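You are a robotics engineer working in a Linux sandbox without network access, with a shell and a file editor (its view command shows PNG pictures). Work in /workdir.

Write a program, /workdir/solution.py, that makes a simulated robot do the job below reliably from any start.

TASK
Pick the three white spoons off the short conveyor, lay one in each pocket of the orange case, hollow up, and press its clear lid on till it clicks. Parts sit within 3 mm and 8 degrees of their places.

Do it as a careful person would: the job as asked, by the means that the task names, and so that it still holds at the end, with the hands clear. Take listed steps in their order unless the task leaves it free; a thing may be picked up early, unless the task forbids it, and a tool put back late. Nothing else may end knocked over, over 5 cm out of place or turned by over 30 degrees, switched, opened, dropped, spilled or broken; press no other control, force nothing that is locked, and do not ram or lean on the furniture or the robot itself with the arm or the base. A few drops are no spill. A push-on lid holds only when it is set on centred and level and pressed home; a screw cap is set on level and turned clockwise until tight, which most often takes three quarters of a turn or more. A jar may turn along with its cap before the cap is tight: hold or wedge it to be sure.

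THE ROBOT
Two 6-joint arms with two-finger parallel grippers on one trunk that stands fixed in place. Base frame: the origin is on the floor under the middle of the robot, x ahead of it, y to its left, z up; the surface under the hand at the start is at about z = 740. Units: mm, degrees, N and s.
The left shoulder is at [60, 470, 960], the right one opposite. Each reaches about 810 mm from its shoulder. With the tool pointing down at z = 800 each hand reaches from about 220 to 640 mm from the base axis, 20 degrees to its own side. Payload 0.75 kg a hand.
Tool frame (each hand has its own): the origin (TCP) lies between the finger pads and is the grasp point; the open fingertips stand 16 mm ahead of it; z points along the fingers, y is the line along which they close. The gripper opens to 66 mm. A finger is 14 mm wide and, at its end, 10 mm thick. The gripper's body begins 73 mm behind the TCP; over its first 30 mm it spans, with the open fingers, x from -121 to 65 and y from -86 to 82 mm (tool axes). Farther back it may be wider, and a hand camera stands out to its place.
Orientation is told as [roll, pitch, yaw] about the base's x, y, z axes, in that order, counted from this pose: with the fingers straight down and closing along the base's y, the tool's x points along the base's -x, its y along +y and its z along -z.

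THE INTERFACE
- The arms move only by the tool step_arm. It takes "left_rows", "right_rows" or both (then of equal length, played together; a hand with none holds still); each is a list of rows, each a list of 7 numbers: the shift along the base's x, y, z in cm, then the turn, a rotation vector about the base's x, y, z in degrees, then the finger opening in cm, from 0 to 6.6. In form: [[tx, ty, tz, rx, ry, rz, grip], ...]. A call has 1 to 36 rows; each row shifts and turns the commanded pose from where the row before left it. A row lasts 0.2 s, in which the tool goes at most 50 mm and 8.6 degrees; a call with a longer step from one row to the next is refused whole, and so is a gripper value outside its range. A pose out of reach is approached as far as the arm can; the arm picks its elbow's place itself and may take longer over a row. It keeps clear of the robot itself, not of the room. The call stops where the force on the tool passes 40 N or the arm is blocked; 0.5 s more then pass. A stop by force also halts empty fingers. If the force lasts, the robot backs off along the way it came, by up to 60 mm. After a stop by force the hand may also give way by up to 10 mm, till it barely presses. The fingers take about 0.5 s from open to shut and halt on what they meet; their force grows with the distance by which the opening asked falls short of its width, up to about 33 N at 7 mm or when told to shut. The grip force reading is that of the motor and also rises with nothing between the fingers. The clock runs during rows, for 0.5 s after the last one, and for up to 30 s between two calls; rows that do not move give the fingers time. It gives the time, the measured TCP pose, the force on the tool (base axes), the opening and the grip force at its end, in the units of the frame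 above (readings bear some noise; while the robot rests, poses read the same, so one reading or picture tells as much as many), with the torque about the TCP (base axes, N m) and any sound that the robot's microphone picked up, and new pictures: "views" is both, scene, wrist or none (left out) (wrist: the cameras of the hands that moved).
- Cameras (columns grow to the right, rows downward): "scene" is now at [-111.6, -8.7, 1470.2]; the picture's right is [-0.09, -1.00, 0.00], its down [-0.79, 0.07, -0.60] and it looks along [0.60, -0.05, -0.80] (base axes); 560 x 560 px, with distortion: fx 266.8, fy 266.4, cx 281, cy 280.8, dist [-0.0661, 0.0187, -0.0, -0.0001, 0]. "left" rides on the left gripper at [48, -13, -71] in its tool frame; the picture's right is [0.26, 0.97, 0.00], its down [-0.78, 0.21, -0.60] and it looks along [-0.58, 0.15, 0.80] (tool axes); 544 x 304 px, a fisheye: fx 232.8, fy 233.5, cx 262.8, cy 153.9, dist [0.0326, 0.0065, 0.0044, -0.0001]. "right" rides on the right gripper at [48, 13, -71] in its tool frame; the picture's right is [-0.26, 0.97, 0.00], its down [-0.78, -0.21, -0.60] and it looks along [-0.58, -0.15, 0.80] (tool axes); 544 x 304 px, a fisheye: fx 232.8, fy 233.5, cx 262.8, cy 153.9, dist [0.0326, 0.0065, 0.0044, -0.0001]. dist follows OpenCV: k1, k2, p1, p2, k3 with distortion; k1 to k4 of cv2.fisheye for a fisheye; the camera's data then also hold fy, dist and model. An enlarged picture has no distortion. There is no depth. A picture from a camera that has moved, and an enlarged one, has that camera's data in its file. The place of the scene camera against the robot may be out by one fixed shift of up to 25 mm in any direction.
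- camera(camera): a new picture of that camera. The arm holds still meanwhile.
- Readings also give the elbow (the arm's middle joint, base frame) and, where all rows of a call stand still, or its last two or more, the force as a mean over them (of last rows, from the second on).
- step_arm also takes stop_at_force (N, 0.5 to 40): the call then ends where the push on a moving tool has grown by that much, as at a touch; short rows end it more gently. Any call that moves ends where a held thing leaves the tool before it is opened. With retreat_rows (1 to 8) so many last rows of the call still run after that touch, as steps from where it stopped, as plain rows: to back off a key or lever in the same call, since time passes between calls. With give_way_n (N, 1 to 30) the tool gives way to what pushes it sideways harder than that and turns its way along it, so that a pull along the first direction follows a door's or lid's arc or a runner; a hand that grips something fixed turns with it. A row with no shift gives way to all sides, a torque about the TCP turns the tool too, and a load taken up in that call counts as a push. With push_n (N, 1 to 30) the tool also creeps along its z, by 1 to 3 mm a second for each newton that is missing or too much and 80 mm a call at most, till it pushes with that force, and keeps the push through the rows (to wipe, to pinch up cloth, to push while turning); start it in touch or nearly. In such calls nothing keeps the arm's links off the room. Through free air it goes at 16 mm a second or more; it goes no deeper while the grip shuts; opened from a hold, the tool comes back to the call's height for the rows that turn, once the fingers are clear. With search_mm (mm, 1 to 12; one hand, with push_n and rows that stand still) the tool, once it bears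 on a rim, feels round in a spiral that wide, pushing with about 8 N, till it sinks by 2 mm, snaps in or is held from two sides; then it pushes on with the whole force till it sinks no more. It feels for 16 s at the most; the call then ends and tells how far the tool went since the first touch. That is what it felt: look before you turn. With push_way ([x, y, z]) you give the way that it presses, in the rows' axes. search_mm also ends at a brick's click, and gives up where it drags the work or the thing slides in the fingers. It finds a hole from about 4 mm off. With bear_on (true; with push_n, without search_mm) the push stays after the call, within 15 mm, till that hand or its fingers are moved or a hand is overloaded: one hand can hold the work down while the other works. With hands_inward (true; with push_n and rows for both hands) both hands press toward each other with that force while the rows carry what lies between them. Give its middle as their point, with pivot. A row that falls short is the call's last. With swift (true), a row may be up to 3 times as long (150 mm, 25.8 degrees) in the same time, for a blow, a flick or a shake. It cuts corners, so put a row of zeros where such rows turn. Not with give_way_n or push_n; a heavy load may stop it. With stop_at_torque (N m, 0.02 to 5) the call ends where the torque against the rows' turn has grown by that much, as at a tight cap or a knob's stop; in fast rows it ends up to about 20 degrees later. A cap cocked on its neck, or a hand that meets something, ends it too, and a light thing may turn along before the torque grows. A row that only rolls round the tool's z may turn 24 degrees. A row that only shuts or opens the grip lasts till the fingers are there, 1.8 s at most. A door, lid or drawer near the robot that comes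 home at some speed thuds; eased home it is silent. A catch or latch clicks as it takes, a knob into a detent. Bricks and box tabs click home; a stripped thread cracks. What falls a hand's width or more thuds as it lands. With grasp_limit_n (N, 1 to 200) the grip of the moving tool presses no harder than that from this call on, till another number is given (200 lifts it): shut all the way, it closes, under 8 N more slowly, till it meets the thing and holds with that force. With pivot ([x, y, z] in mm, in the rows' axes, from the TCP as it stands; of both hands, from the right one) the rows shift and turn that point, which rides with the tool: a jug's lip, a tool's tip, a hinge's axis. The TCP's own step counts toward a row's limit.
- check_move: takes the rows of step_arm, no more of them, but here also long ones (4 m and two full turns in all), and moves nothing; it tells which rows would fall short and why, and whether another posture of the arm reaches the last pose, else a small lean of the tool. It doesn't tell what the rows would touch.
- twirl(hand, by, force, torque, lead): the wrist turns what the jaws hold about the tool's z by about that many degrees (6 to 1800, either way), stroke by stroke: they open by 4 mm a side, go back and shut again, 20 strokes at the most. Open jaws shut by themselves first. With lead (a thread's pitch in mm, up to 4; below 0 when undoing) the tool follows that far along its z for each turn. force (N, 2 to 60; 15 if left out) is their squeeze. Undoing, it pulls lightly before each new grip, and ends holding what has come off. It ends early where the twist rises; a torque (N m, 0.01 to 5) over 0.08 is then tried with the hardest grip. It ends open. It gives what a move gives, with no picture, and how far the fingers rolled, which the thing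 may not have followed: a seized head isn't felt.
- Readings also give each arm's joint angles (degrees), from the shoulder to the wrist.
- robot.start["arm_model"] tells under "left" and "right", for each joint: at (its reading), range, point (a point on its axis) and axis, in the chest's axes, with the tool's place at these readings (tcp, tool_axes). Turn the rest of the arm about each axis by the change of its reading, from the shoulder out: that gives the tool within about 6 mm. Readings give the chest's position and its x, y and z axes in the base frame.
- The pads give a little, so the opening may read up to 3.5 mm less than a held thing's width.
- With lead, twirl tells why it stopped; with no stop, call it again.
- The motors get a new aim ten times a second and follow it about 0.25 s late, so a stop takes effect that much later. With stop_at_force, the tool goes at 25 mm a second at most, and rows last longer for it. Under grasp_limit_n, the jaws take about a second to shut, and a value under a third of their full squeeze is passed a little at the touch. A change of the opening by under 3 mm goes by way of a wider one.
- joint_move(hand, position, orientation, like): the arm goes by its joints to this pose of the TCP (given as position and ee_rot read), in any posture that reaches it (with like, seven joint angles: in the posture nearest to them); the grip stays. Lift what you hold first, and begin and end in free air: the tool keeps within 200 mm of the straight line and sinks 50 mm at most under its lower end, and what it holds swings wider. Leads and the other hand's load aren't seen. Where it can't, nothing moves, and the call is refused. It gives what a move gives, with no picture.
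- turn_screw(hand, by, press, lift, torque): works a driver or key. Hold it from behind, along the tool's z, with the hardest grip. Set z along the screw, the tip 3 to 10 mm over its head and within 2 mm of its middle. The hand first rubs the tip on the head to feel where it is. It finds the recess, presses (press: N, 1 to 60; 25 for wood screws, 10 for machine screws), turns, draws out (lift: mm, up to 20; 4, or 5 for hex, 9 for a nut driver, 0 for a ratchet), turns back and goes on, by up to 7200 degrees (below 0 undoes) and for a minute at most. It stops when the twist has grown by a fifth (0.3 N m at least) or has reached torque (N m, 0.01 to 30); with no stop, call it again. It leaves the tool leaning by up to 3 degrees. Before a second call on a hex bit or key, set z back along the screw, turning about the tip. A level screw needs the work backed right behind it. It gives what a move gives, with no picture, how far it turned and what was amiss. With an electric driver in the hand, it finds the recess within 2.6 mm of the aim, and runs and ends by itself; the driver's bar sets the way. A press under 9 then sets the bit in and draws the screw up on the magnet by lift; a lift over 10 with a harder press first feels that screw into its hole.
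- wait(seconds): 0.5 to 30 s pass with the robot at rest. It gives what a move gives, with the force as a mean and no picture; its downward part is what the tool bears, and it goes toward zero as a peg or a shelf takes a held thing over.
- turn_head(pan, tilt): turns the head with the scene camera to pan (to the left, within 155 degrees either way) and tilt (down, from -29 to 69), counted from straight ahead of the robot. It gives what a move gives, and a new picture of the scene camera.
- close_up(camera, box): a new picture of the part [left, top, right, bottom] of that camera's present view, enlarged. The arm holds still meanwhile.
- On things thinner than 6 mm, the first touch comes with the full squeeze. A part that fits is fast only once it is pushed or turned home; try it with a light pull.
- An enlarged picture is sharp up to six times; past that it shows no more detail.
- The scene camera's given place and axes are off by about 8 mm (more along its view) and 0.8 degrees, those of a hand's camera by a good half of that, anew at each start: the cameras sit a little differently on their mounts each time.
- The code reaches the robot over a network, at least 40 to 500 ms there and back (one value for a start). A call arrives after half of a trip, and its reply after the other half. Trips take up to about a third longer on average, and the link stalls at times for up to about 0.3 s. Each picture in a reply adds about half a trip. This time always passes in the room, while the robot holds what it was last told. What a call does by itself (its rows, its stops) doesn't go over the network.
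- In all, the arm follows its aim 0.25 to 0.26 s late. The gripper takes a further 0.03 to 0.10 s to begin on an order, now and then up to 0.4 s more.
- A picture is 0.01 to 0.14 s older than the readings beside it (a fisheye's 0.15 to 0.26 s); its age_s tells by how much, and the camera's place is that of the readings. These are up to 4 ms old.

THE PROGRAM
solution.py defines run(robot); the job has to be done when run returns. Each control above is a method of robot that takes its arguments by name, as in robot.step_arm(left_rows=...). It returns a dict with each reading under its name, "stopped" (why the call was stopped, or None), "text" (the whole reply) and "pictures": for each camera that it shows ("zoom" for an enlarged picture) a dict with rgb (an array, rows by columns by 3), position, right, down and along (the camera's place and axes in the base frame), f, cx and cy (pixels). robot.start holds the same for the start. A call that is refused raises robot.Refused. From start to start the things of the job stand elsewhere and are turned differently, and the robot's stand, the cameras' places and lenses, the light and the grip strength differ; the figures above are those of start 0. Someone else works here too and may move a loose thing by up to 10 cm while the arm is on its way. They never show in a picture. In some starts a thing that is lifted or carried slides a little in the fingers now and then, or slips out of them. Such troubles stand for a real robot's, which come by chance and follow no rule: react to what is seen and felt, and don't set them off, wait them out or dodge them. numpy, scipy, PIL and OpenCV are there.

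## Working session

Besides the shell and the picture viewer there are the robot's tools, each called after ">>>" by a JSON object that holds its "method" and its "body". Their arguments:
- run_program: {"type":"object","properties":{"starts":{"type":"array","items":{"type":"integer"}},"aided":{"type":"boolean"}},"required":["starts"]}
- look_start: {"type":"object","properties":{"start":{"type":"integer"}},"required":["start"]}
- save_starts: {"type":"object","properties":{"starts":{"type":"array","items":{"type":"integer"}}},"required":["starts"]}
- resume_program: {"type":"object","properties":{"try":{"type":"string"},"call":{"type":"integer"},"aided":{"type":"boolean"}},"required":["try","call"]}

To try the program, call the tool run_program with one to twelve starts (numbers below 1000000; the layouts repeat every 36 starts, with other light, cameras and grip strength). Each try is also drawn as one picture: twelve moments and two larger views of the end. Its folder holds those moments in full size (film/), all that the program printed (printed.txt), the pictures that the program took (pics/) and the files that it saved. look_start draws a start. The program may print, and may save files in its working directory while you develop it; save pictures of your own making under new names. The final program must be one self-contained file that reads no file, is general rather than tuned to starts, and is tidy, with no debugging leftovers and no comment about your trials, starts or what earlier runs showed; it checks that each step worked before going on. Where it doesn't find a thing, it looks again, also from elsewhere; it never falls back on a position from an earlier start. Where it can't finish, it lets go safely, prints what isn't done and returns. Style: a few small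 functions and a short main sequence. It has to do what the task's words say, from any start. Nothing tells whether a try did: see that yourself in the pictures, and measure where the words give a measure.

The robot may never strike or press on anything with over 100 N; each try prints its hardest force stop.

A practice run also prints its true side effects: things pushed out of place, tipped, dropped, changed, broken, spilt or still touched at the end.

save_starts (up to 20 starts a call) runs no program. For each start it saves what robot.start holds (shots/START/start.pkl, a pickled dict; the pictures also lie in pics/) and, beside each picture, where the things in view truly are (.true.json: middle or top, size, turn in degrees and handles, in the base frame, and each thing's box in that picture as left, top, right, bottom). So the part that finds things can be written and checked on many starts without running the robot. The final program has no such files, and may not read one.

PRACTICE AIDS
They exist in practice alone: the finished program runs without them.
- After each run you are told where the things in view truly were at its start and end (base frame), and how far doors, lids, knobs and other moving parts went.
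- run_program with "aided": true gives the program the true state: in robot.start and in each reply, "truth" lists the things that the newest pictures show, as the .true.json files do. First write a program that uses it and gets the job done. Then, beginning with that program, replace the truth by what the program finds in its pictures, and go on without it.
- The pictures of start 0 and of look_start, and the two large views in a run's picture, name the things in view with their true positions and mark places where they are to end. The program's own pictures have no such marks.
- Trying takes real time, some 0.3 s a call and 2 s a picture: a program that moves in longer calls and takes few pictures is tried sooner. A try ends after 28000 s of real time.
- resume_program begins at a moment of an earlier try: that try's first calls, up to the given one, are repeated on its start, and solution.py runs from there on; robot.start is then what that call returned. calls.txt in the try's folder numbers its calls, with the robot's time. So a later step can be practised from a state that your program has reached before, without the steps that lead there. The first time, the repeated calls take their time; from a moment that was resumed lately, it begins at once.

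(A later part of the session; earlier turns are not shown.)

```bash
cd /workdir; python3 -c "
import json,pickle
for s in range(26,36):
    t=json.load(open(f'shots/{s}/pics/000_scene.true.json'))['things']
    d=pickle.load(open(f'shots/{s}/start.pkl','rb'))
    print(s,'L',d['left_position'],'R',d['right_position'],d['head pan, tilt'])
    for x in t: 
        if 'scorch' in x['name']: continue
        print('    ',x['name'],x.get('centre'),x.get('yaw'),x.get('tilt'), {k:v for k,v in x.items() if k not in ('name','centre','size','yaw','tilt','foot_top_z','box')})
"
python3 -c "
import pickle,numpy as np,cv2
ims=[]
for s in range(36):
    d=pickle.load(open(f'shots/{s}/start.pkl','rb'))
    im=d['pictures']['scene']['rgb'].copy()
    im=cv2.resize(im,(420,420),interpolation=cv2.INTER_AREA)
    cv2.putText(im,str(s),(5,25),0,0.8,(255,0,0),2)
    ims.append(im)
for k in range(3):
    g=np.vstack([np.hstack(ims[k*12+r*4:k*12+r*4+4]) for r in range(3)])
    cv2.imwrite(f'pics/grid{k}.png',g[...,::-1])
"
```

```text
26 L [420.2, 314.9, 1012.5] R [282.7, -54.5, 1054.5] [16.7, 54.8]
     spoon case [336.0, 208.0, 750.0] 103.0 0 {}
     long spoon [489.0, 185.0, 814.0] 74.0 0 {}
     long spoon [487.0, -54.0, 814.0] 147.0 0 {}
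     long spoon [483.0, -121.0, 814.0] 178.0 0 {}
     case lid [348.0, -37.0, 757.0] 74.0 0 {}
     door lever [672.0, 662.0, 1021.0] None None {'handles': [[594.0, 692.0, 1022.0]], 'moves': 'turns', 'axis': [-1.0, 0.0, 0.0], 'pivot': [652.0, 622.0, 1020.0], 'now': -0.0, 'shut_open': [0.0, 40.0]}
27 L [393.8, 283.7, 1058.8] R [280.9, -66.5, 1061.4] [-3.9, 55.1]
     spoon case [343.0, 150.0, 750.0] -88.0 0 {}
     long spoon [490.0, 234.0, 814.0] 166.0 0 {}
     long spoon [532.0, 39.0, 814.0] -119.0 0 {}
     long spoon [482.0, -50.0, 814.0] -65.0 0 {}
     case lid [346.0, -144.0, 757.0] -119.0 0 {}
28 L [308.4, 174.9, 1093.1] R [320.4, -148.3, 1042.0] [-1.8, 46.6]
     spoon case [349.0, 99.0, 750.0] -64.0 0 {}
     long spoon [462.0, 232.0, 814.0] -116.0 0 {}
     long spoon [497.0, -3.0, 814.0] -147.0 0 {}
     long spoon [497.0, -117.0, 814.0] 67.0 0 {}
     case lid [347.0, -172.0, 757.0] -121.0 0 {}
29 L [291.0, 356.4, 1091.3] R [350.7, 13.1, 963.4] [6.7, 52.2]
     spoon case [332.0, 282.0, 750.0] -109.0 0 {}
     long spoon [486.0, 332.0, 814.0] -95.0 0 {}
     long spoon [486.0, 85.0, 814.0] 44.0 0 {}
     long spoon [466.0, -14.0, 814.0] -91.0 0 {}
     case lid [354.0, 49.0, 757.0] -70.0 0 {}
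30 L [313.9, 164.1, 1044.0] R [334.4, -112.1, 991.4] [-7.7, 54.0]
     spoon case [389.0, 62.0, 750.0] 98.0 0 {}
     long spoon [600.0, 211.0, 814.0] 122.0 10 {}
     long spoon [525.0, 1.0, 814.0] 121.0 0 {}
     long spoon [518.0, -104.0, 814.0] 134.0 0 {}
     case lid [391.0, -218.0, 757.0] 74.0 0 {}
31 L [457.1, 357.9, 1028.5] R [334.4, -112.7, 1012.9] [14.2, 59.0]
     spoon case [336.0, 213.0, 750.0] 72.0 0 {}
     long spoon [520.0, 205.0, 814.0] -108.0 0 {}
     long spoon [503.0, 3.0, 814.0] 26.0 0 {}
     long spoon [497.0, -98.0, 814.0] -111.0 0 {}
     case lid [370.0, -85.0, 757.0] -113.0 0 {}
     door lever [672.0, 661.0, 1021.0] None None {'handles': [[594.0, 692.0, 1022.0]], 'moves': 'turns', 'axis': [-1.0, 0.0, 0.0], 'pivot': [652.0, 622.0, 1020.0], 'now': -0.0, 'shut_open': [0.0, 40.0]}
32 L [352.4, 225.6, 1067.4] R [341.1, -85.7, 965.4] [-4.4, 57.8]
     spoon case [352.0, 167.0, 750.0] -73.0 0 {}
     long spoon [501.0, 242.0, 814.0] 106.0 0 {}
     long spoon [502.0, 69.0, 814.0] 163.0 0 {}
     long spoon [496.0, -15.0, 814.0] -81.0 0 {}
     case lid [328.0, -142.0, 757.0] -102.0 0 {}
33 L [396.8, 126.5, 965.4] R [316.4, -725.2, 997.1] [-0.6, 61.5]
     spoon case [391.0, 120.0, 750.0] -69.0 0 {}
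     long spoon [539.0, 163.0, 814.0] -44.0 8 {}
     long spoon [552.0, -125.0, 814.0] 161.0 0 {}
     long spoon [545.0, -208.0, 814.0] -24.0 0 {}
     case lid [422.0, -170.0, 757.0] -62.0 0 {}
34 L [441.4, 300.1, 1008.9] R [335.3, -109.9, 1040.1] [-3.7, 48.8]
     spoon case [369.0, 144.0, 750.0] -91.0 0 {}
     long spoon [531.0, 287.0, 814.0] -91.0 0 {}
     long spoon [570.0, 54.0, 814.0] -20.0 0 {}
     long spoon [540.0, -67.0, 814.0] -60.0 0 {}
     case lid [371.0, -94.0, 757.0] 99.0 0 {}
35 L [372.7, 188.8, 991.1] R [330.7, -123.2, 1030.1] [-2.2, 41.9]
     spoon case [382.0, 140.0, 750.0] 67.0 0 {}
     long spoon [568.0, 163.0, 814.0] 147.0 0 {}
     long spoon [536.0, -47.0, 814.0] 157.0 0 {}
     long spoon [550.0, -158.0, 814.0] -114.0 0 {}
     case lid [420.0, -181.0, 757.0] -108.0 0 {}
```

View /workdir/pics/grid0.png

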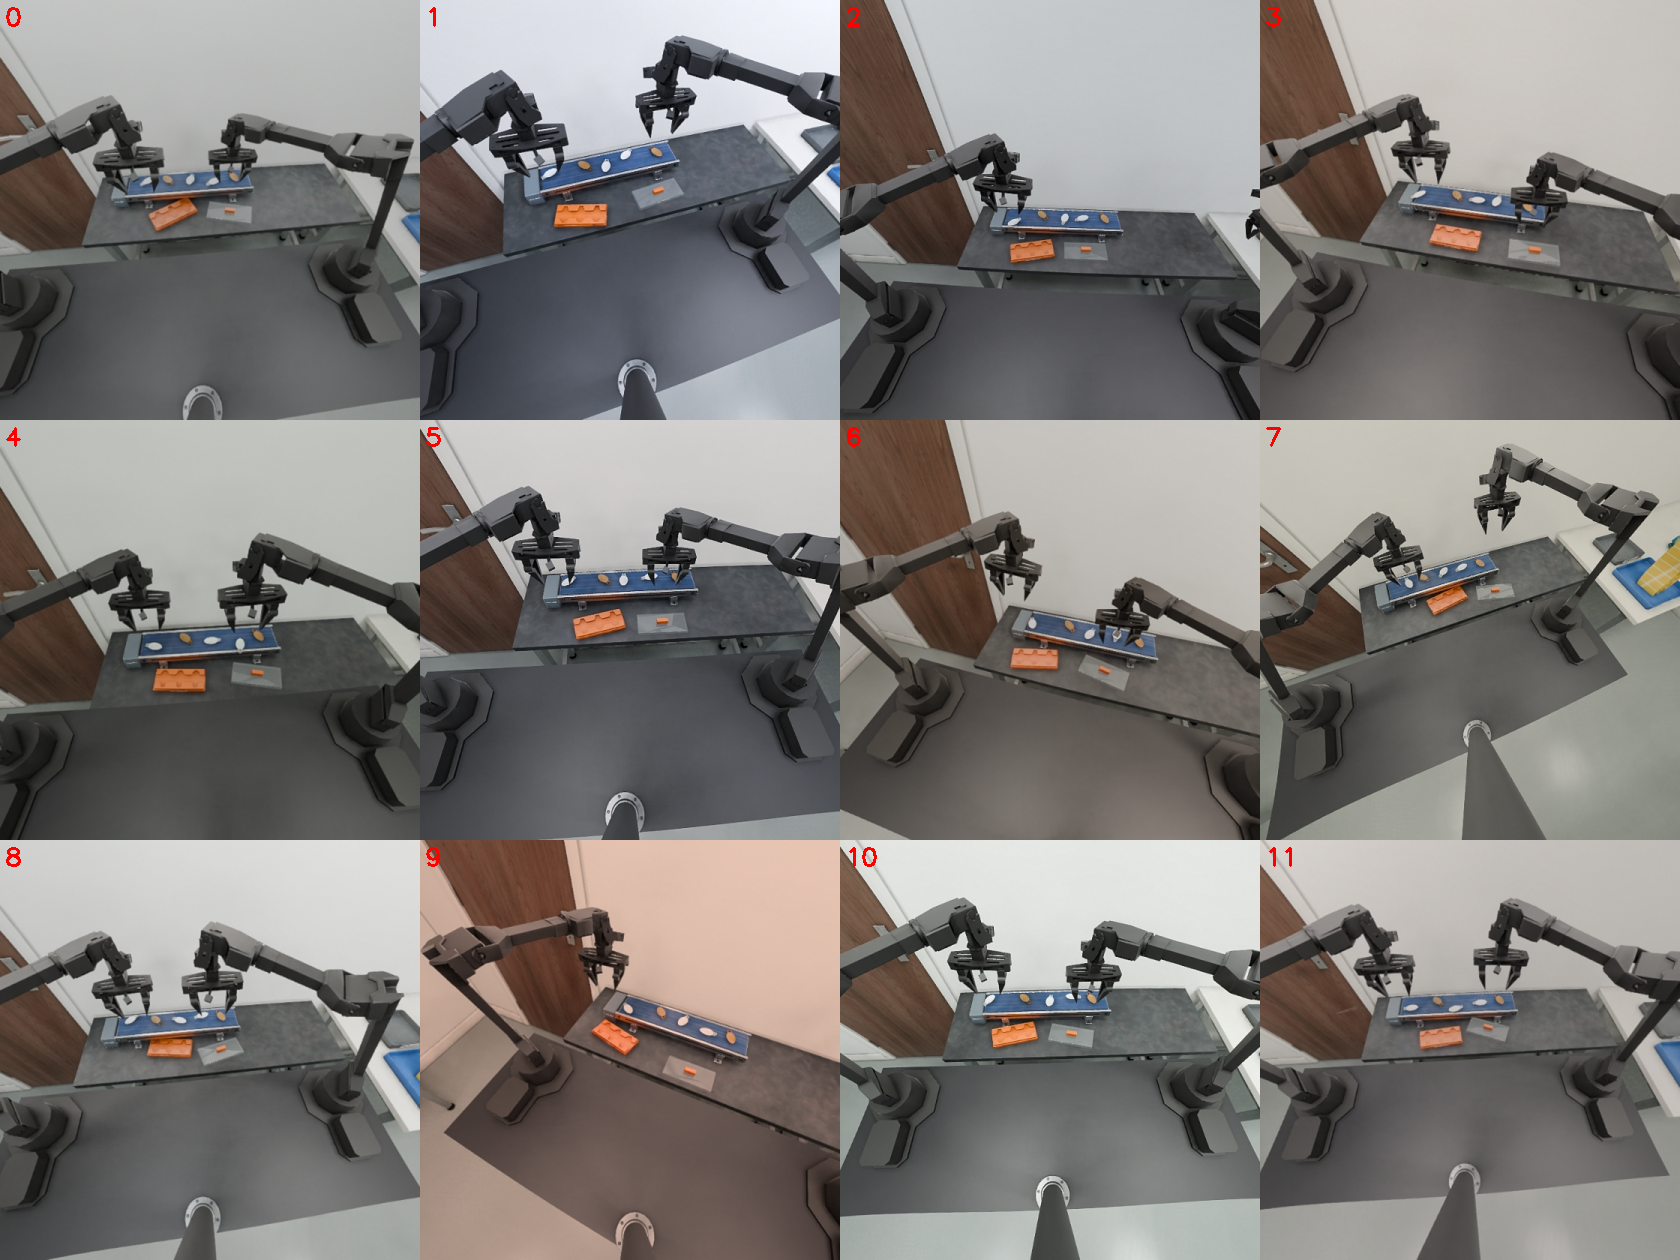

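```bash
cd /workdir; cat > solution.py <<'EOF'
import numpy as np, pickle
def run(robot):
    s=robot.start
    print(s.keys())
    print(s.get('truth'))
    r=robot.close_up(camera='scene',box=[190,245,283,320])
    print(r['text']); print({k:v for k,v in r['pictures']['zoom'].items() if k!='rgb'}, r['pictures']['zoom']['rgb'].shape)
    r=robot.close_up(camera='scene',box=[260,245,353,320])
    r=robot.close_up(camera='scene',box=[140,170,350,320])
    r=robot.close_up(camera='right',box=[280,120,370,200])
    print(r['text']); print({k:v for k,v in r['pictures']['zoom'].items() if k!='rgb'}, r['pictures']['zoom']['rgb'].shape)
    r=robot.close_up(camera='right',box=[340,0,500,120])
    r=robot.close_up(camera='right',box=[150,0,340,120])
    r=robot.wait(seconds=10)
    print(r['text'])
    r=robot.camera(camera='scene')
    print(r['text'])
    print(r.get('truth'))
EOF
```

```text
(no output)
```

>>> {"method": "run_program", "body": {"starts": [0], "aided": true}}

```text
start 0: the program ran to its end; ended at 12 s after 8 calls; force stops 0; side effects: none; picture: runs/004_start0/film.png
truly, at the start (base frame, mm): spoon case middle [417.0, 81.0, 750.0], turned 116.0 degrees; long spoon middle [556.0, 189.0, 814.0], turned -52.0 degrees; long spoon middle [550.0, -5.0, 814.0], turned 162.0 degrees; long spoon middle [525.0, -104.0, 814.0], turned -65.0 degrees; case lid middle [398.0, -163.0, 757.0], turned -105.0 degrees; long scorched spoon middle [550.0, -200.0, 814.0], turned -160.0 degrees; long scorched spoon middle [555.0, 95.0, 814.0], turned 38.0 degrees
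truly, at the end (base frame, mm): spoon case middle [417.0, 81.0, 750.0], turned 116.0 degrees; long spoon middle [556.0, 189.0, 814.0], turned -52.0 degrees; long spoon middle [550.0, -5.0, 814.0], turned 162.0 degrees; long spoon middle [525.0, -104.0, 814.0], turned -65.0 degrees; case lid middle [398.0, -163.0, 757.0], turned -105.0 degrees; long scorched spoon middle [550.0, -200.0, 814.0], turned -160.0 degrees; long scorched spoon middle [555.0, 95.0, 814.0], turned 38.0 degrees
oon', 'centre': [555.0, 95.0, 814.0], 'size': [68.0, 34.0, 8.0], 'yaw': 38.0, 'tilt': 0, 'foot_top_z': [810.0, 818.0]}]
5.97 times; it has an f, cx and cy of its own
{'position': array([-111.6,   -8.7, 1470.2]), 'right': array([-0.0911, -0.9958,  0.    ]), 'down': array([-0.7932,  0.0725, -0.6047]), 'along': array([ 0.6022, -0.0551, -0.7965]), 'f': 1593.5, 'cx': 548.2, 'cy': 269.5, 'age_s': 0.088} (560, 560, 3)
5.51 times; it has an f, cx and cy of its own
{'position': array([ 343.9, -134.4, 1037.6]), 'right': array([ 0.2516,  0.9676, -0.0182]), 'down': array([ 0.7833, -0.1925,  0.5911]), 'along': array([ 0.5684, -0.1629, -0.8064]), 'f': 1282.5, 'cx': -95.2, 'cy': 234.8, 'age_s': 0.183} (544, 544, 3)
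time_s: 11.9
left_position: [264.2, 118.2, 1075.3]
left_ee_rot: [1.1, 0.7, -0.2]
left_ft_force: [-0.3, 0.5, 0.3]
left_mean force: [0.25, -0.44, 0.49]
left_wrist_torque: [0.01, 0.06, -0.01]
left_gripper_width: 65.9
left_gripper_force: 0.0
left_joint angles: [59.8, 10.4, 0.0, 73.7, 0.1, 97.2, 59.6]
left_elbow: [117.1, 371.2, 1245.7]
right_position: [389.7, -147.3, 965.9]
right_ee_rot: [-0.9, 0.7, 0.3]
right_ft_force: [-0.3, 0.2, 0.2]
right_mean force: [0.38, 0.19, 0.11]
right_wrist_torque: [0.01, 0.03, 0.04]
right_gripper_width: 66.1
right_gripper_force: 0.2
right_joint angles: [44.4, 22.4, 0.0, 77.0, -0.1, 81.7, 44.1]
right_elbow: [179.5, -349.8, 1214.4]
chest position: [0.1, 0.2, 960.1]
chest axes: [[1.0, 0.0, 0.0], [0.0, 1.0, 0.0], [0.0, 0.0, 1.0]]
head pan, tilt: [-5.2, 52.8]
taken
[{'name': 'spoon case', 'centre': [417.0, 81.0, 750.0], 'size': [192.0, 92.0, 21.0], 'yaw': 116.0, 'tilt': 0, 'foot_top_z': [740.0, 761.0]}, {'name': 'long spoon', 'centre': [556.0, 189.0, 814.0], 'size': [68.0, 34.0, 8.0], 'yaw': -52.0, 'tilt': 0, 'foot_top_z': [810.0, 818.0]}, {'name': 'long spoon', 'centre': [550.0, -5.0, 814.0], 'size': [68.0, 34.0, 8.0], 'yaw': 162.0, 'tilt': 0, 'foot_top_z': [810.0, 818.0]}, {'name': 'long spoon', 'centre': [525.0, -104.0, 814.0], 'size': [68.0, 34.0, 8.0], 'yaw': -65.0, 'tilt': 0, 'foot_top_z': [810.0, 818.0]}, {'name': 'case lid', 'centre': [398.0, -163.0, 757.0], 'size': [191.0, 91.0, 34.0], 'yaw': -105.0, 'tilt': 0, 'foot_top_z': [740.0, 774.0]}, {'name': 'long scorched spoon', 'centre': [550.0, -200.0, 814.0], 'size': [68.0, 34.0, 8.0], 'yaw': -160.0, 'tilt': 0, 'foot_top_z': [810.0, 818.0]}, {'name': 'long scorched spoon', 'centre': [555.0, 95.0, 814.0], 'size': [68.0, 34.0, 8.0], 'yaw': 38.0, 'tilt': 0, 'foot_top_z': [810.0, 818.0]}]
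```

```bash
cd /workdir; ls -R runs/004_start0; cat runs/004_start0/calls.txt; python3 -c "
import cv2,glob,numpy as np
fs=sorted(glob.glob('runs/004_start0/pics/*zoom*.png'))
print(fs)
ims=[cv2.resize(cv2.imread(f),(560,560)) for f in fs]
cv2.imwrite('pics/z.png',np.vstack([np.hstack(ims[:3]),np.hstack(ims[3:6])]))
"
```

```text
runs/004_start0:
calls.txt
film
film.png
pics
printed.txt
solution.py

runs/004_start0/film:
00_0s.png
01_0s.png
02_12s.png
03_12s.png
04_12s.png
05_12s.png
06_12s.png
07_12s.png
08_12s.png
09_12s.png
10_12s.png
11_12s.png

runs/004_start0/pics:
000_left.json
000_left.png
000_right.json
000_right.png
000_scene.json
000_scene.png
001_zoom.json
001_zoom.png
002_zoom.json
002_zoom.png
003_zoom.json
003_zoom.png
004_zoom.json
004_zoom.png
005_zoom.json
005_zoom.png
006_zoom.json
006_zoom.png
009_scene.json
009_scene.png
1 0.1 s close_up
2 0.3 s close_up
3 0.5 s close_up
4 0.7 s close_up
5 0.9 s close_up
6 1.1 s close_up
7 11.9 s wait
8 12.0 s camera
['runs/004_start0/pics/001_zoom.png', 'runs/004_start0/pics/002_zoom.png', 'runs/004_start0/pics/003_zoom.png', 'runs/004_start0/pics/004_zoom.png', 'runs/004_start0/pics/005_zoom.png', 'runs/004_start0/pics/006_zoom.png']
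```

View /workdir/pics/z.png

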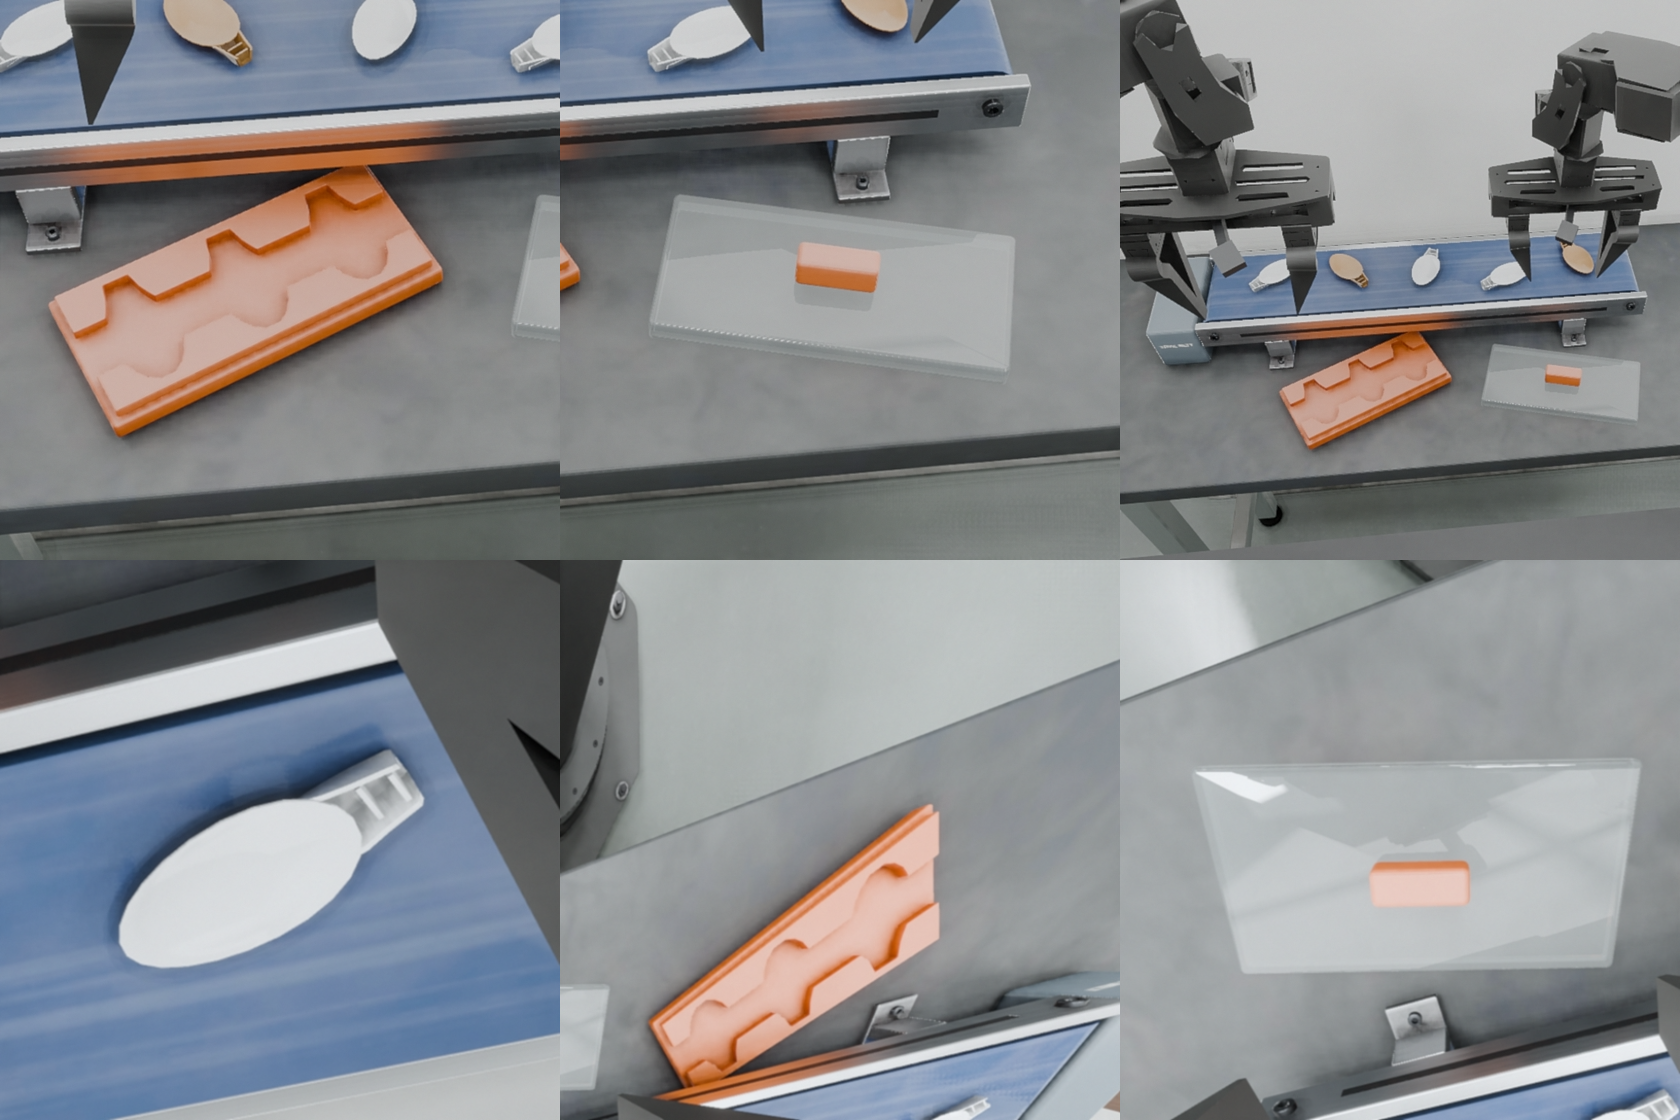

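```bash
mkdir -p /workdir/dev; cd /workdir; cat > dev/common.py <<'EOF'
import numpy as np, pickle, cv2
from scipy.spatial.transform import Rotation as Rot
R0=np.diag([-1.,1,-1])
def rot(rpy): return Rot.from_euler('xyz',rpy,degrees=True).as_matrix()@R0
def rpy(R): return Rot.from_matrix(R@R0).as_euler('xyz',degrees=True)
def rv(v): return Rot.from_rotvec(v,degrees=True).as_matrix()
LOG=[]
class Bot:
    def __init__(s,robot):
        s.r=robot; s.last=robot.start
        s.cmd={h:s.pose(h) for h in('left','right')}; s.grip={'left':66,'right':66}
        s.n=0
    def pose(s,h): return np.array(s.last[h+'_position'],float),rot(s.last[h+'_ee_rot'])
    def take(s,r,tag=''):
        s.n+=1
        if 'time_s' in r and ('left_position' in r or 'right_position' in r): s.last={**s.last,**r}
        LOG.append((tag,r,{k:v for k,v in s.last.items() if k not in('pictures','text','arm_model')},dict(s.cmd)))
        return r
    def go(s,h,p,R,grip=None,step=25,ang=6,hold=1,tag='',**kw):
        p0,Rc=s.cmd[h]; p=np.array(p,float)
        if grip is not None: s.grip[h]=grip
        w=Rot.from_matrix(R@Rc.T).as_rotvec(degrees=True); d=p-p0
        n=int(max(1,np.ceil(np.linalg.norm(d)/step),np.ceil(np.linalg.norm(w)/ang)))
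        rows=[[*(d/n/10),*(w/n),s.grip[h]/10]]*n+[[0,0,0,0,0,0,s.grip[h]/10]]*hold
        s.cmd[h]=(p,R)
        for i in range(0,len(rows),36):
            r=s.take(s.r.step_arm(**{h+'_rows':[[float(x) for x in q] for q in rows[i:i+36]]},**kw),tag)
        pm,Rm=s.pose(h)
        print(s.n,tag,h,'t',r['time_s'],'cmd',p.round(1),rpy(R).round(1),'err',(pm-p).round(1),Rot.from_matrix(Rm@R.T).as_rotvec(degrees=True).round(1),'F',r[h+'_ft_force'],'w',r[h+'_gripper_width'],r[h+'_gripper_force'],'q',r[h+'_joint angles'],r['stopped'] or '')
        return r
    def zoom(s,cam,box,tag=''):
        return s.take(s.r.close_up(camera=cam,box=[int(x) for x in box]),tag)
    def pic(s,cam,tag=''):
        return s.take(s.r.camera(camera=cam),tag)
def save(): pickle.dump(LOG,open('log.pkl','wb'))
def thing(st,name): return [t for t in st['truth'] if t['name']==name]
def camR(h):
    sg=1 if h=='left' else -1
    M=np.array([[.26*sg,.97,0],[-.78,.21*sg,-.6],[-.58,.15*sg,.8]]).T
    u,_,vt=np.linalg.svd(M); return u@vt, np.array([48,-13*sg,-71.])
EOF
cat > dev/e1.py <<'EOF'
def run(robot):
    b=Bot(robot); st=robot.start
    case=thing(st,'spoon case')[0]; c=np.array(case['centre']); 
    Rc,pc=camR('left')
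    for i in range(2):
        p,R=b.cmd['left']; r=b.go('left',p,R,tag='zero')
    print(r['text'])
    def view(tgt,dist,yaw,pitch,tag,zooms):
        R=rot([0,0,yaw])@rv([0,pitch,0])
        al=(R@Rc)[:,2]
        p=tgt-al*dist-R@pc
        b.go('left',p,R,tag=tag)
        b.pic('left',tag)
        for z in zooms: b.zoom('left',z,tag)
    big=[263-120,154-120,263+120,154+120]
    c[2]=761
    view(c,220,-15,30,'top',[big,[263-125,154-55,263-15,154+55],[263-55,154-55,263+55,154+55],[263+15,154-55,263+125,154+55]])
    for i in range(2):
        p,R=b.cmd['left']; r=b.go('left',p,R,tag='zero')
    view(c,220,-15,0,'v0',[big])
    view(c,200,-60,0,'v1',[big])
    view(c,200,-105,0,'v2',[big])
    view(c,200,-150,0,'v3',[big])
    view(c,200,-195,0,'v4',[big])
    b.zoom('scene',[100,60,260,220],'grip')
    view(c,200,-100,0,'v2',[])
    b.zoom('scene',[100,60,260,220],'grip')
    view(c,200,-15,0,'v0',[])
    view(c,200,40,0,'v5',[big])
    save()
EOF
cat dev/common.py dev/e1.py > solution.py
```

```text
(no output)
```

>>> {"method": "run_program", "body": {"starts": [1], "aided": true}}

```text
start 1: the program ran to its end; ended at 40 s after 34 calls; force stops 0; side effects: none; picture: runs/005_start1/film.png
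truly, at the start (base frame, mm): spoon case middle [325.0, 54.0, 750.0], turned 75.0 degrees; long spoon middle [504.0, 137.0, 814.0], turned -62.0 degrees; long spoon middle [481.0, -85.0, 814.0], turned 162.0 degrees; long spoon middle [519.0, -179.0, 814.0], turned 132.0 degrees; case lid middle [341.0, -258.0, 757.0], turned 95.0 degrees; long scorched spoon middle [500.0, -300.0, 814.0], turned -160.0 degrees; long scorched spoon middle [505.0, -5.0, 814.0], turned 38.0 degrees
truly, at the end (base frame, mm): spoon case middle [325.0, 54.0, 750.0], turned 75.0 degrees; long spoon middle [504.0, 137.0, 814.0], turned -62.0 degrees; long spoon middle [481.0, -85.0, 814.0], turned 162.0 degrees; long spoon middle [519.0, -179.0, 814.0], turned 132.0 degrees; case lid middle [341.0, -258.0, 757.0], turned 95.0 degrees; long scorched spoon middle [500.0, -300.0, 814.0], turned -160.0 degrees
t angles: [60.2, 15.0, 0.0, 67.1, 0.1, 99.2, 60.1]
left_elbow: [129.7, 353.2, 1235.3]
right_position: [342.5, -240.3, 1059.5]
right_ee_rot: [-0.8, 0.9, 0.1]
right_ft_force: [-0.7, -0.4, -1.4]
right_mean force: [-0.82, -0.33, -0.45]
right_wrist_torque: [0.0, -0.14, 0.04]
right_gripper_width: 66.1
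right_gripper_force: 0.1
right_joint angles: [39.1, 1.7, 0.0, 88.0, 0.0, 91.5, 39.0]
right_elbow: [113.9, -427.1, 1260.2]
left joints allow a turn about the tool's z of: [230.0, -110.0]
chest position: [-0.1, -0.1, 959.9]
chest axes: [[1.0, 0.0, 0.0], [0.0, 1.0, 0.0], [0.0, 0.0, 1.0]]
head pan, tilt: [-16.3, 58.8]
3 top left t 5.0 cmd [304.3  38.3 891.8] [  0.  30. -15.] err [-4.5  5.1  2. ] [-0.1  0.   0.6] F [-7.5, 9.9, -0.5] w 66.0 0.0 q [53.3, 49.3, 0.0, 49.0, 19.1, 105.0, 40.0] 
9 zero left t 8.2 cmd [304.3  38.3 891.8] [  0.  30. -15.] err [-4.3  5.1  1.8] [0.  0.1 0.6] F [-7.2, 9.0, 0.1] w 66.0 0.0 q [53.2, 49.5, 0.0, 48.8, 19.1, 105.2, 40.0] 
10 zero left t 9.4 cmd [304.3  38.3 891.8] [  0.  30. -15.] err [-4.2  5.   1.8] [0.  0.1 0.6] F [-6.5, 8.4, -0.1] w 66.0 0.1 q [53.2, 49.5, 0.0, 48.8, 19.1, 105.2, 40.0] 
11 v0 left t 11.4 cmd [243.2  54.7 866.4] [  0.   0. -15.] err [-0.8  5.  -4.9] [ 0.1  0.6 -0.1] F [4.1, -7.9, -1.8] w 66.0 0.2 q [65.8, 26.2, 0.0, 92.0, 0.6, 62.2, 50.4] 
14 v1 left t 14.8 cmd [276.1 103.8 850.3] [  0.   0. -60.] err [-3.8  2.4 -3.7] [0.5 1.5 0. ] F [4.1, -7.3, -2.5] w 66.0 0.0 q [59.2, 23.5, 0.0, 99.7, 1.2, 57.9, -1.4] 
17 v2 left t 18.2 cmd [325.7 123.8 850.3] [   0.    0. -105.] err [-6.   3.4  3. ] [0.6 1.8 0.1] F [-5.2, 5.1, 0.1] w 66.0 0.0 q [52.3, 24.6, 0.0, 96.6, 1.2, 60.5, -53.2] 
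20 v3 left t 21.7 cmd [374.8 102.9 850.3] [   0.    0. -150.] err [-5.3  2.1  0.7] [1.7 2.1 0.3] F [-5.7, 5.9, 0.8] w 66.0 0.0 q [49.5, 33.6, 0.0, 81.3, 0.6, 67.7, -100.6] 
23 v4 left t 25.1 cmd [394.8  53.3 850.3] [  0.   0. 165.] err [-1.5  6.5 -0.2] [2.5 1.2 0.9] F [-7.1, 9.0, -0.4] w 66.0 0.1 q [51.1, 43.7, 0.0, 63.0, -0.6, 76.0, -142.9] 
27 v2 left t 30.6 cmd [319.6 123.6 850.3] [   0.    0. -100.] err [-1.1  4.  -4.1] [1.2 2.2 0.3] F [5.6, -6.6, -2.2] w 66.0 0.0 q [52.5, 25.5, 0.0, 96.6, 1.2, 60.2, -47.9] 
30 v0 left t 35.4 cmd [255.2  54.7 850.3] [  0.   0. -15.] err [-0.8  6.9  2. ] [-0.3  0.5  0.3] F [-2.0, 6.6, 0.2] w 66.0 0.1 q [64.3, 27.3, 0.0, 92.1, 0.7, 60.6, 49.2] 
32 v5 left t 38.8 cmd [284.4  -2.8 850.3] [ 0.  0. 40.] err [-0.7  6.2 -0.3] [ 0.8 -0.5  0.2] F [-3.6, 9.3, 0.5] w 66.0 0.1 q [64.7, 39.7, 0.0, 70.4, -0.8, 70.3, 105.1]
```

```bash
cd /workdir; ls runs/005_start1 runs/005_start1/pics | tr '\n' ' '; head -30 runs/005_start1/printed.txt; cat > dev/mont.py <<'EOF'
import sys,cv2,numpy as np
def mont(fs,cols,size,out):
    ims=[]
    for f in fs:
        im=cv2.imread(f) if isinstance(f,str) else f
        s=size/max(im.shape[:2]); im=cv2.resize(im,None,fx=s,fy=s,interpolation=cv2.INTER_AREA if s<1 else cv2.INTER_CUBIC)
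        if isinstance(f,str): cv2.putText(im,f.split('/')[-1][:-4],(3,14),0,0.45,(0,255,255),1)
        ims.append(im)
    H=max(i.shape[0] for i in ims)
    ims=[cv2.copyMakeBorder(i,0,H-i.shape[0],0,size-i.shape[1],0) for i in ims]
    while len(ims)%cols: ims.append(ims[0]*0)
    cv2.imwrite(out,np.vstack([np.hstack(ims[i:i+cols]) for i in range(0,len(ims),cols)]))
if __name__=='__main__':
    mont(sys.argv[3:],int(sys.argv[1]),int(sys.argv[2]),'/workdir/pics/m.png')
EOF
python3 dev/mont.py 4 450 runs/005_start1/pics/*zoom.png
```

```text
runs/005_start1: calls.txt film film.png log.pkl pics printed.txt solution.py  runs/005_start1/pics: 000_left.json 000_left.png 000_right.json 000_right.png 000_scene.json 000_scene.png 004_left.json 004_left.png 006_zoom.json 006_zoom.png 007_zoom.json 007_zoom.png 008_zoom.json 008_zoom.png 009_zoom.json 009_zoom.png 014_left.json 014_left.png 015_zoom.json 015_zoom.png 017_left.json 017_left.png 018_zoom.json 018_zoom.png 021_left.json 021_left.png 022_zoom.json 022_zoom.png 024_left.json 024_left.png 025_zoom.json 025_zoom.png 028_left.json 028_left.png 029_zoom.json 029_zoom.png 030_zoom.json 030_zoom.png 033_left.json 033_left.png 034_zoom.json 034_zoom.png 036_left.json 036_left.png 039_left.json 039_left.png 040_zoom.json 040_zoom.png 1 zero left t 1.2 cmd [ 272.4   98.8 1076.2] [ 1.1  0.6 -0.1] err [ 0.  -0.1  0. ] [0. 0. 0.] F [-0.1, 0.0, 0.8] w 66.0 0.0 q [60.2, 15.0, 0.0, 67.1, 0.1, 99.2, 60.1] 
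2 zero left t 2.4 cmd [ 272.4   98.8 1076.2] [ 1.1  0.6 -0.1] err [ 0.  -0.1  0. ] [0. 0. 0.] F [-0.5, -0.9, -0.2] w 66.0 0.0 q [60.2, 15.0, 0.0, 67.1, 0.1, 99.2, 60.1] 
time_s: 2.4
left_position: [272.4, 98.7, 1076.2]
left_ee_rot: [1.1, 0.6, -0.1]
left_ft_force: [-0.5, -0.9, -0.2]
left_mean force: [0.08, -0.7, 0.55]
left_wrist_torque: [0.0, 0.0, -0.04]
left_gripper_width: 66.0
left_gripper_force: 0.0
left_joint angles: [60.2, 15.0, 0.0, 67.1, 0.1, 99.2, 60.1]
left_elbow: [129.7, 353.2, 1235.3]
right_position: [342.5, -240.3, 1059.5]
right_ee_rot: [-0.8, 0.9, 0.1]
right_ft_force: [-0.7, -0.4, -1.4]
right_mean force: [-0.82, -0.33, -0.45]
right_wrist_torque: [0.0, -0.14, 0.04]
right_gripper_width: 66.1
right_gripper_force: 0.1
right_joint angles: [39.1, 1.7, 0.0, 88.0, 0.0, 91.5, 39.0]
right_elbow: [113.9, -427.1, 1260.2]
left joints allow a turn about the tool's z of: [230.0, -110.0]
chest position: [-0.1, -0.1, 959.9]
chest axes: [[1.0, 0.0, 0.0], [0.0, 1.0, 0.0], [0.0, 0.0, 1.0]]
head pan, tilt: [-16.3, 58.8]
3 top left t 5.0 cmd [304.3  38.3 891.8] [  0.  30. -15.] err [-4.5  5.1  2. ] [-0.1  0.   0.6] F [-7.5, 9.9, -0.5] w 66.0 0.0 q [53.3, 49.3, 0.0, 49.0, 19.1, 105.0, 40.0] 
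9 zero left t 8.2 cmd [304.3  38.3 891.8] [  0.  30. -15.] err [-4.3  5.1  1.8] [0.  0.1 0.6] F [-7.2, 9.0, 0.1] w 66.0 0.0 q [53.2, 49.5, 0.0, 48.8, 19.1, 105.2, 40.0] 
10 zero left t 9.4 cmd [304.3  38.3 891.8] [  0.  30. -15.] err [-4.2  5.   1.8] [0.  0.1 0.6] F [-6.5, 8.4, -0.1] w 66.0 0.1 q [53.2, 49.5, 0.0, 48.8, 19.1, 105.2, 40.0] 
11 v0 left t 11.4 cmd [243.2  54.7 866.4] [  0.   0. -15.] err [-0.8  5.  -4.9] [ 0.1  0.6 -0.1] F [4.1, -7.9, -1.8] w 66.0 0.2 q [65.8, 26.2, 0.0, 92.0, 0.6, 62.2, 50.4] 
14 v1 left t 14.8 cmd [276.1 103.8 850.3] [  0.   0. -60.] err [-3.8  2.4 -3.7] [0.5 1.5 0. ] F [4.1, -7.3, -2.5] w 66.0 0.0 q [59.2, 23.5, 0.0, 99.7, 1.2, 57.9, -1.4] 
```

View /workdir/pics/m.png

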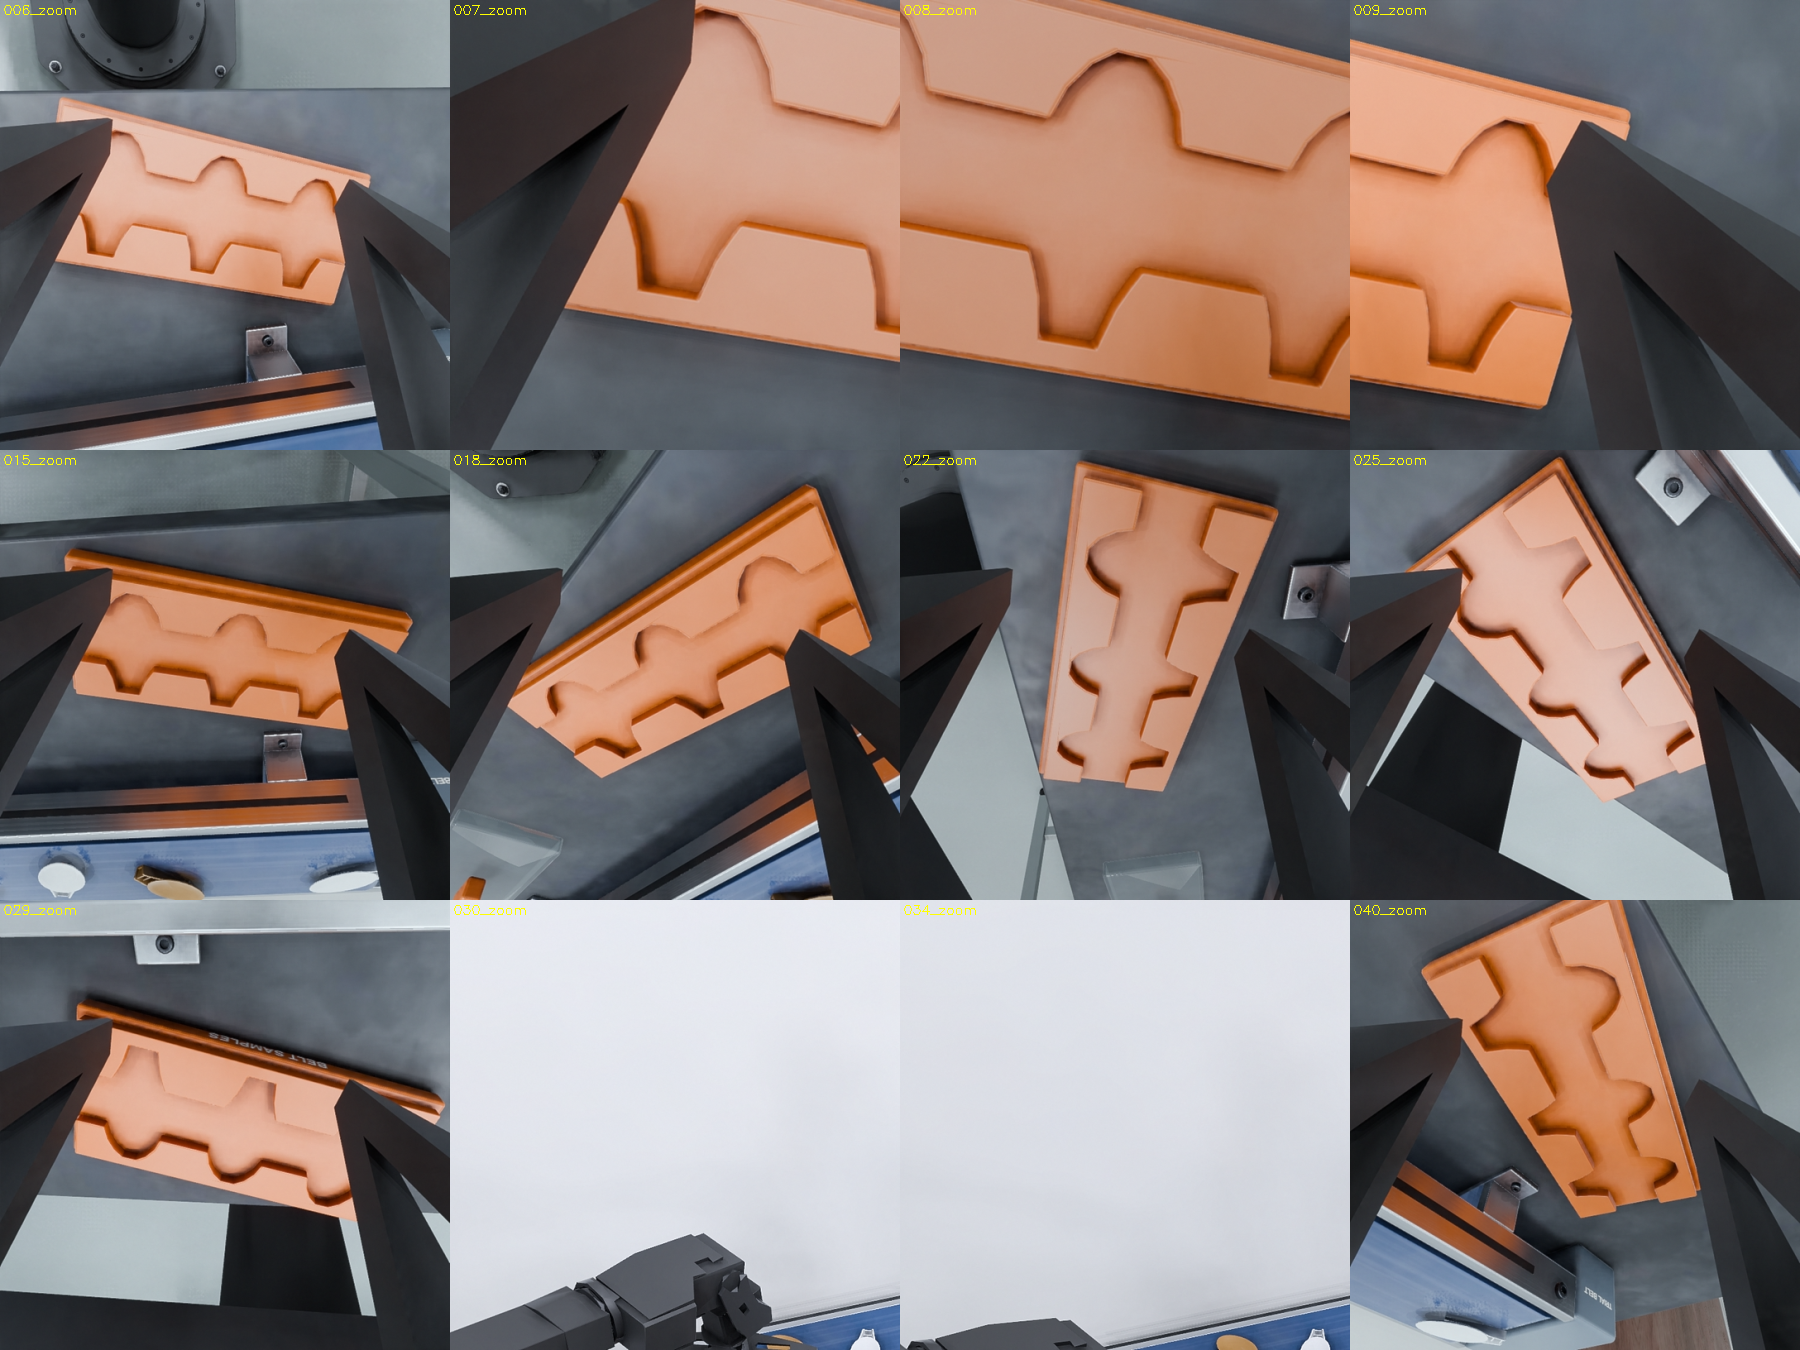

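```bash
cd /workdir; python3 dev/mont.py 2 900 runs/005_start1/pics/0{08,09,22,25}_zoom.png; cat runs/005_start1/pics/0{06,08,22}_zoom.json
```

```text
{"position": [291.6, 32.1, 978.9], "right": [0.0258, 0.9912, 0.1297], "down": [0.991, -0.0424, 0.1268], "along": [0.1311, 0.1253, -0.9835], "f": 442.9, "cx": 271.2, "cy": 271.5, "age_s": 0.211}{"position": [291.7, 32.0, 978.9], "right": [0.0257, 0.9913, 0.1296], "down": [0.991, -0.0423, 0.1268], "along": [0.1312, 0.1251, -0.9835], "f": 1112.9, "cx": 270.6, "cy": 271.2, "age_s": 0.228}{"position": [322.9, 175.5, 924.4], "right": [0.9995, -0.0003, -0.0322], "down": [0.0187, -0.8087, 0.5879], "along": [-0.0262, -0.5882, -0.8082], "f": 442.9, "cx": 271.2, "cy": 271.5, "age_s": 0.211}
```

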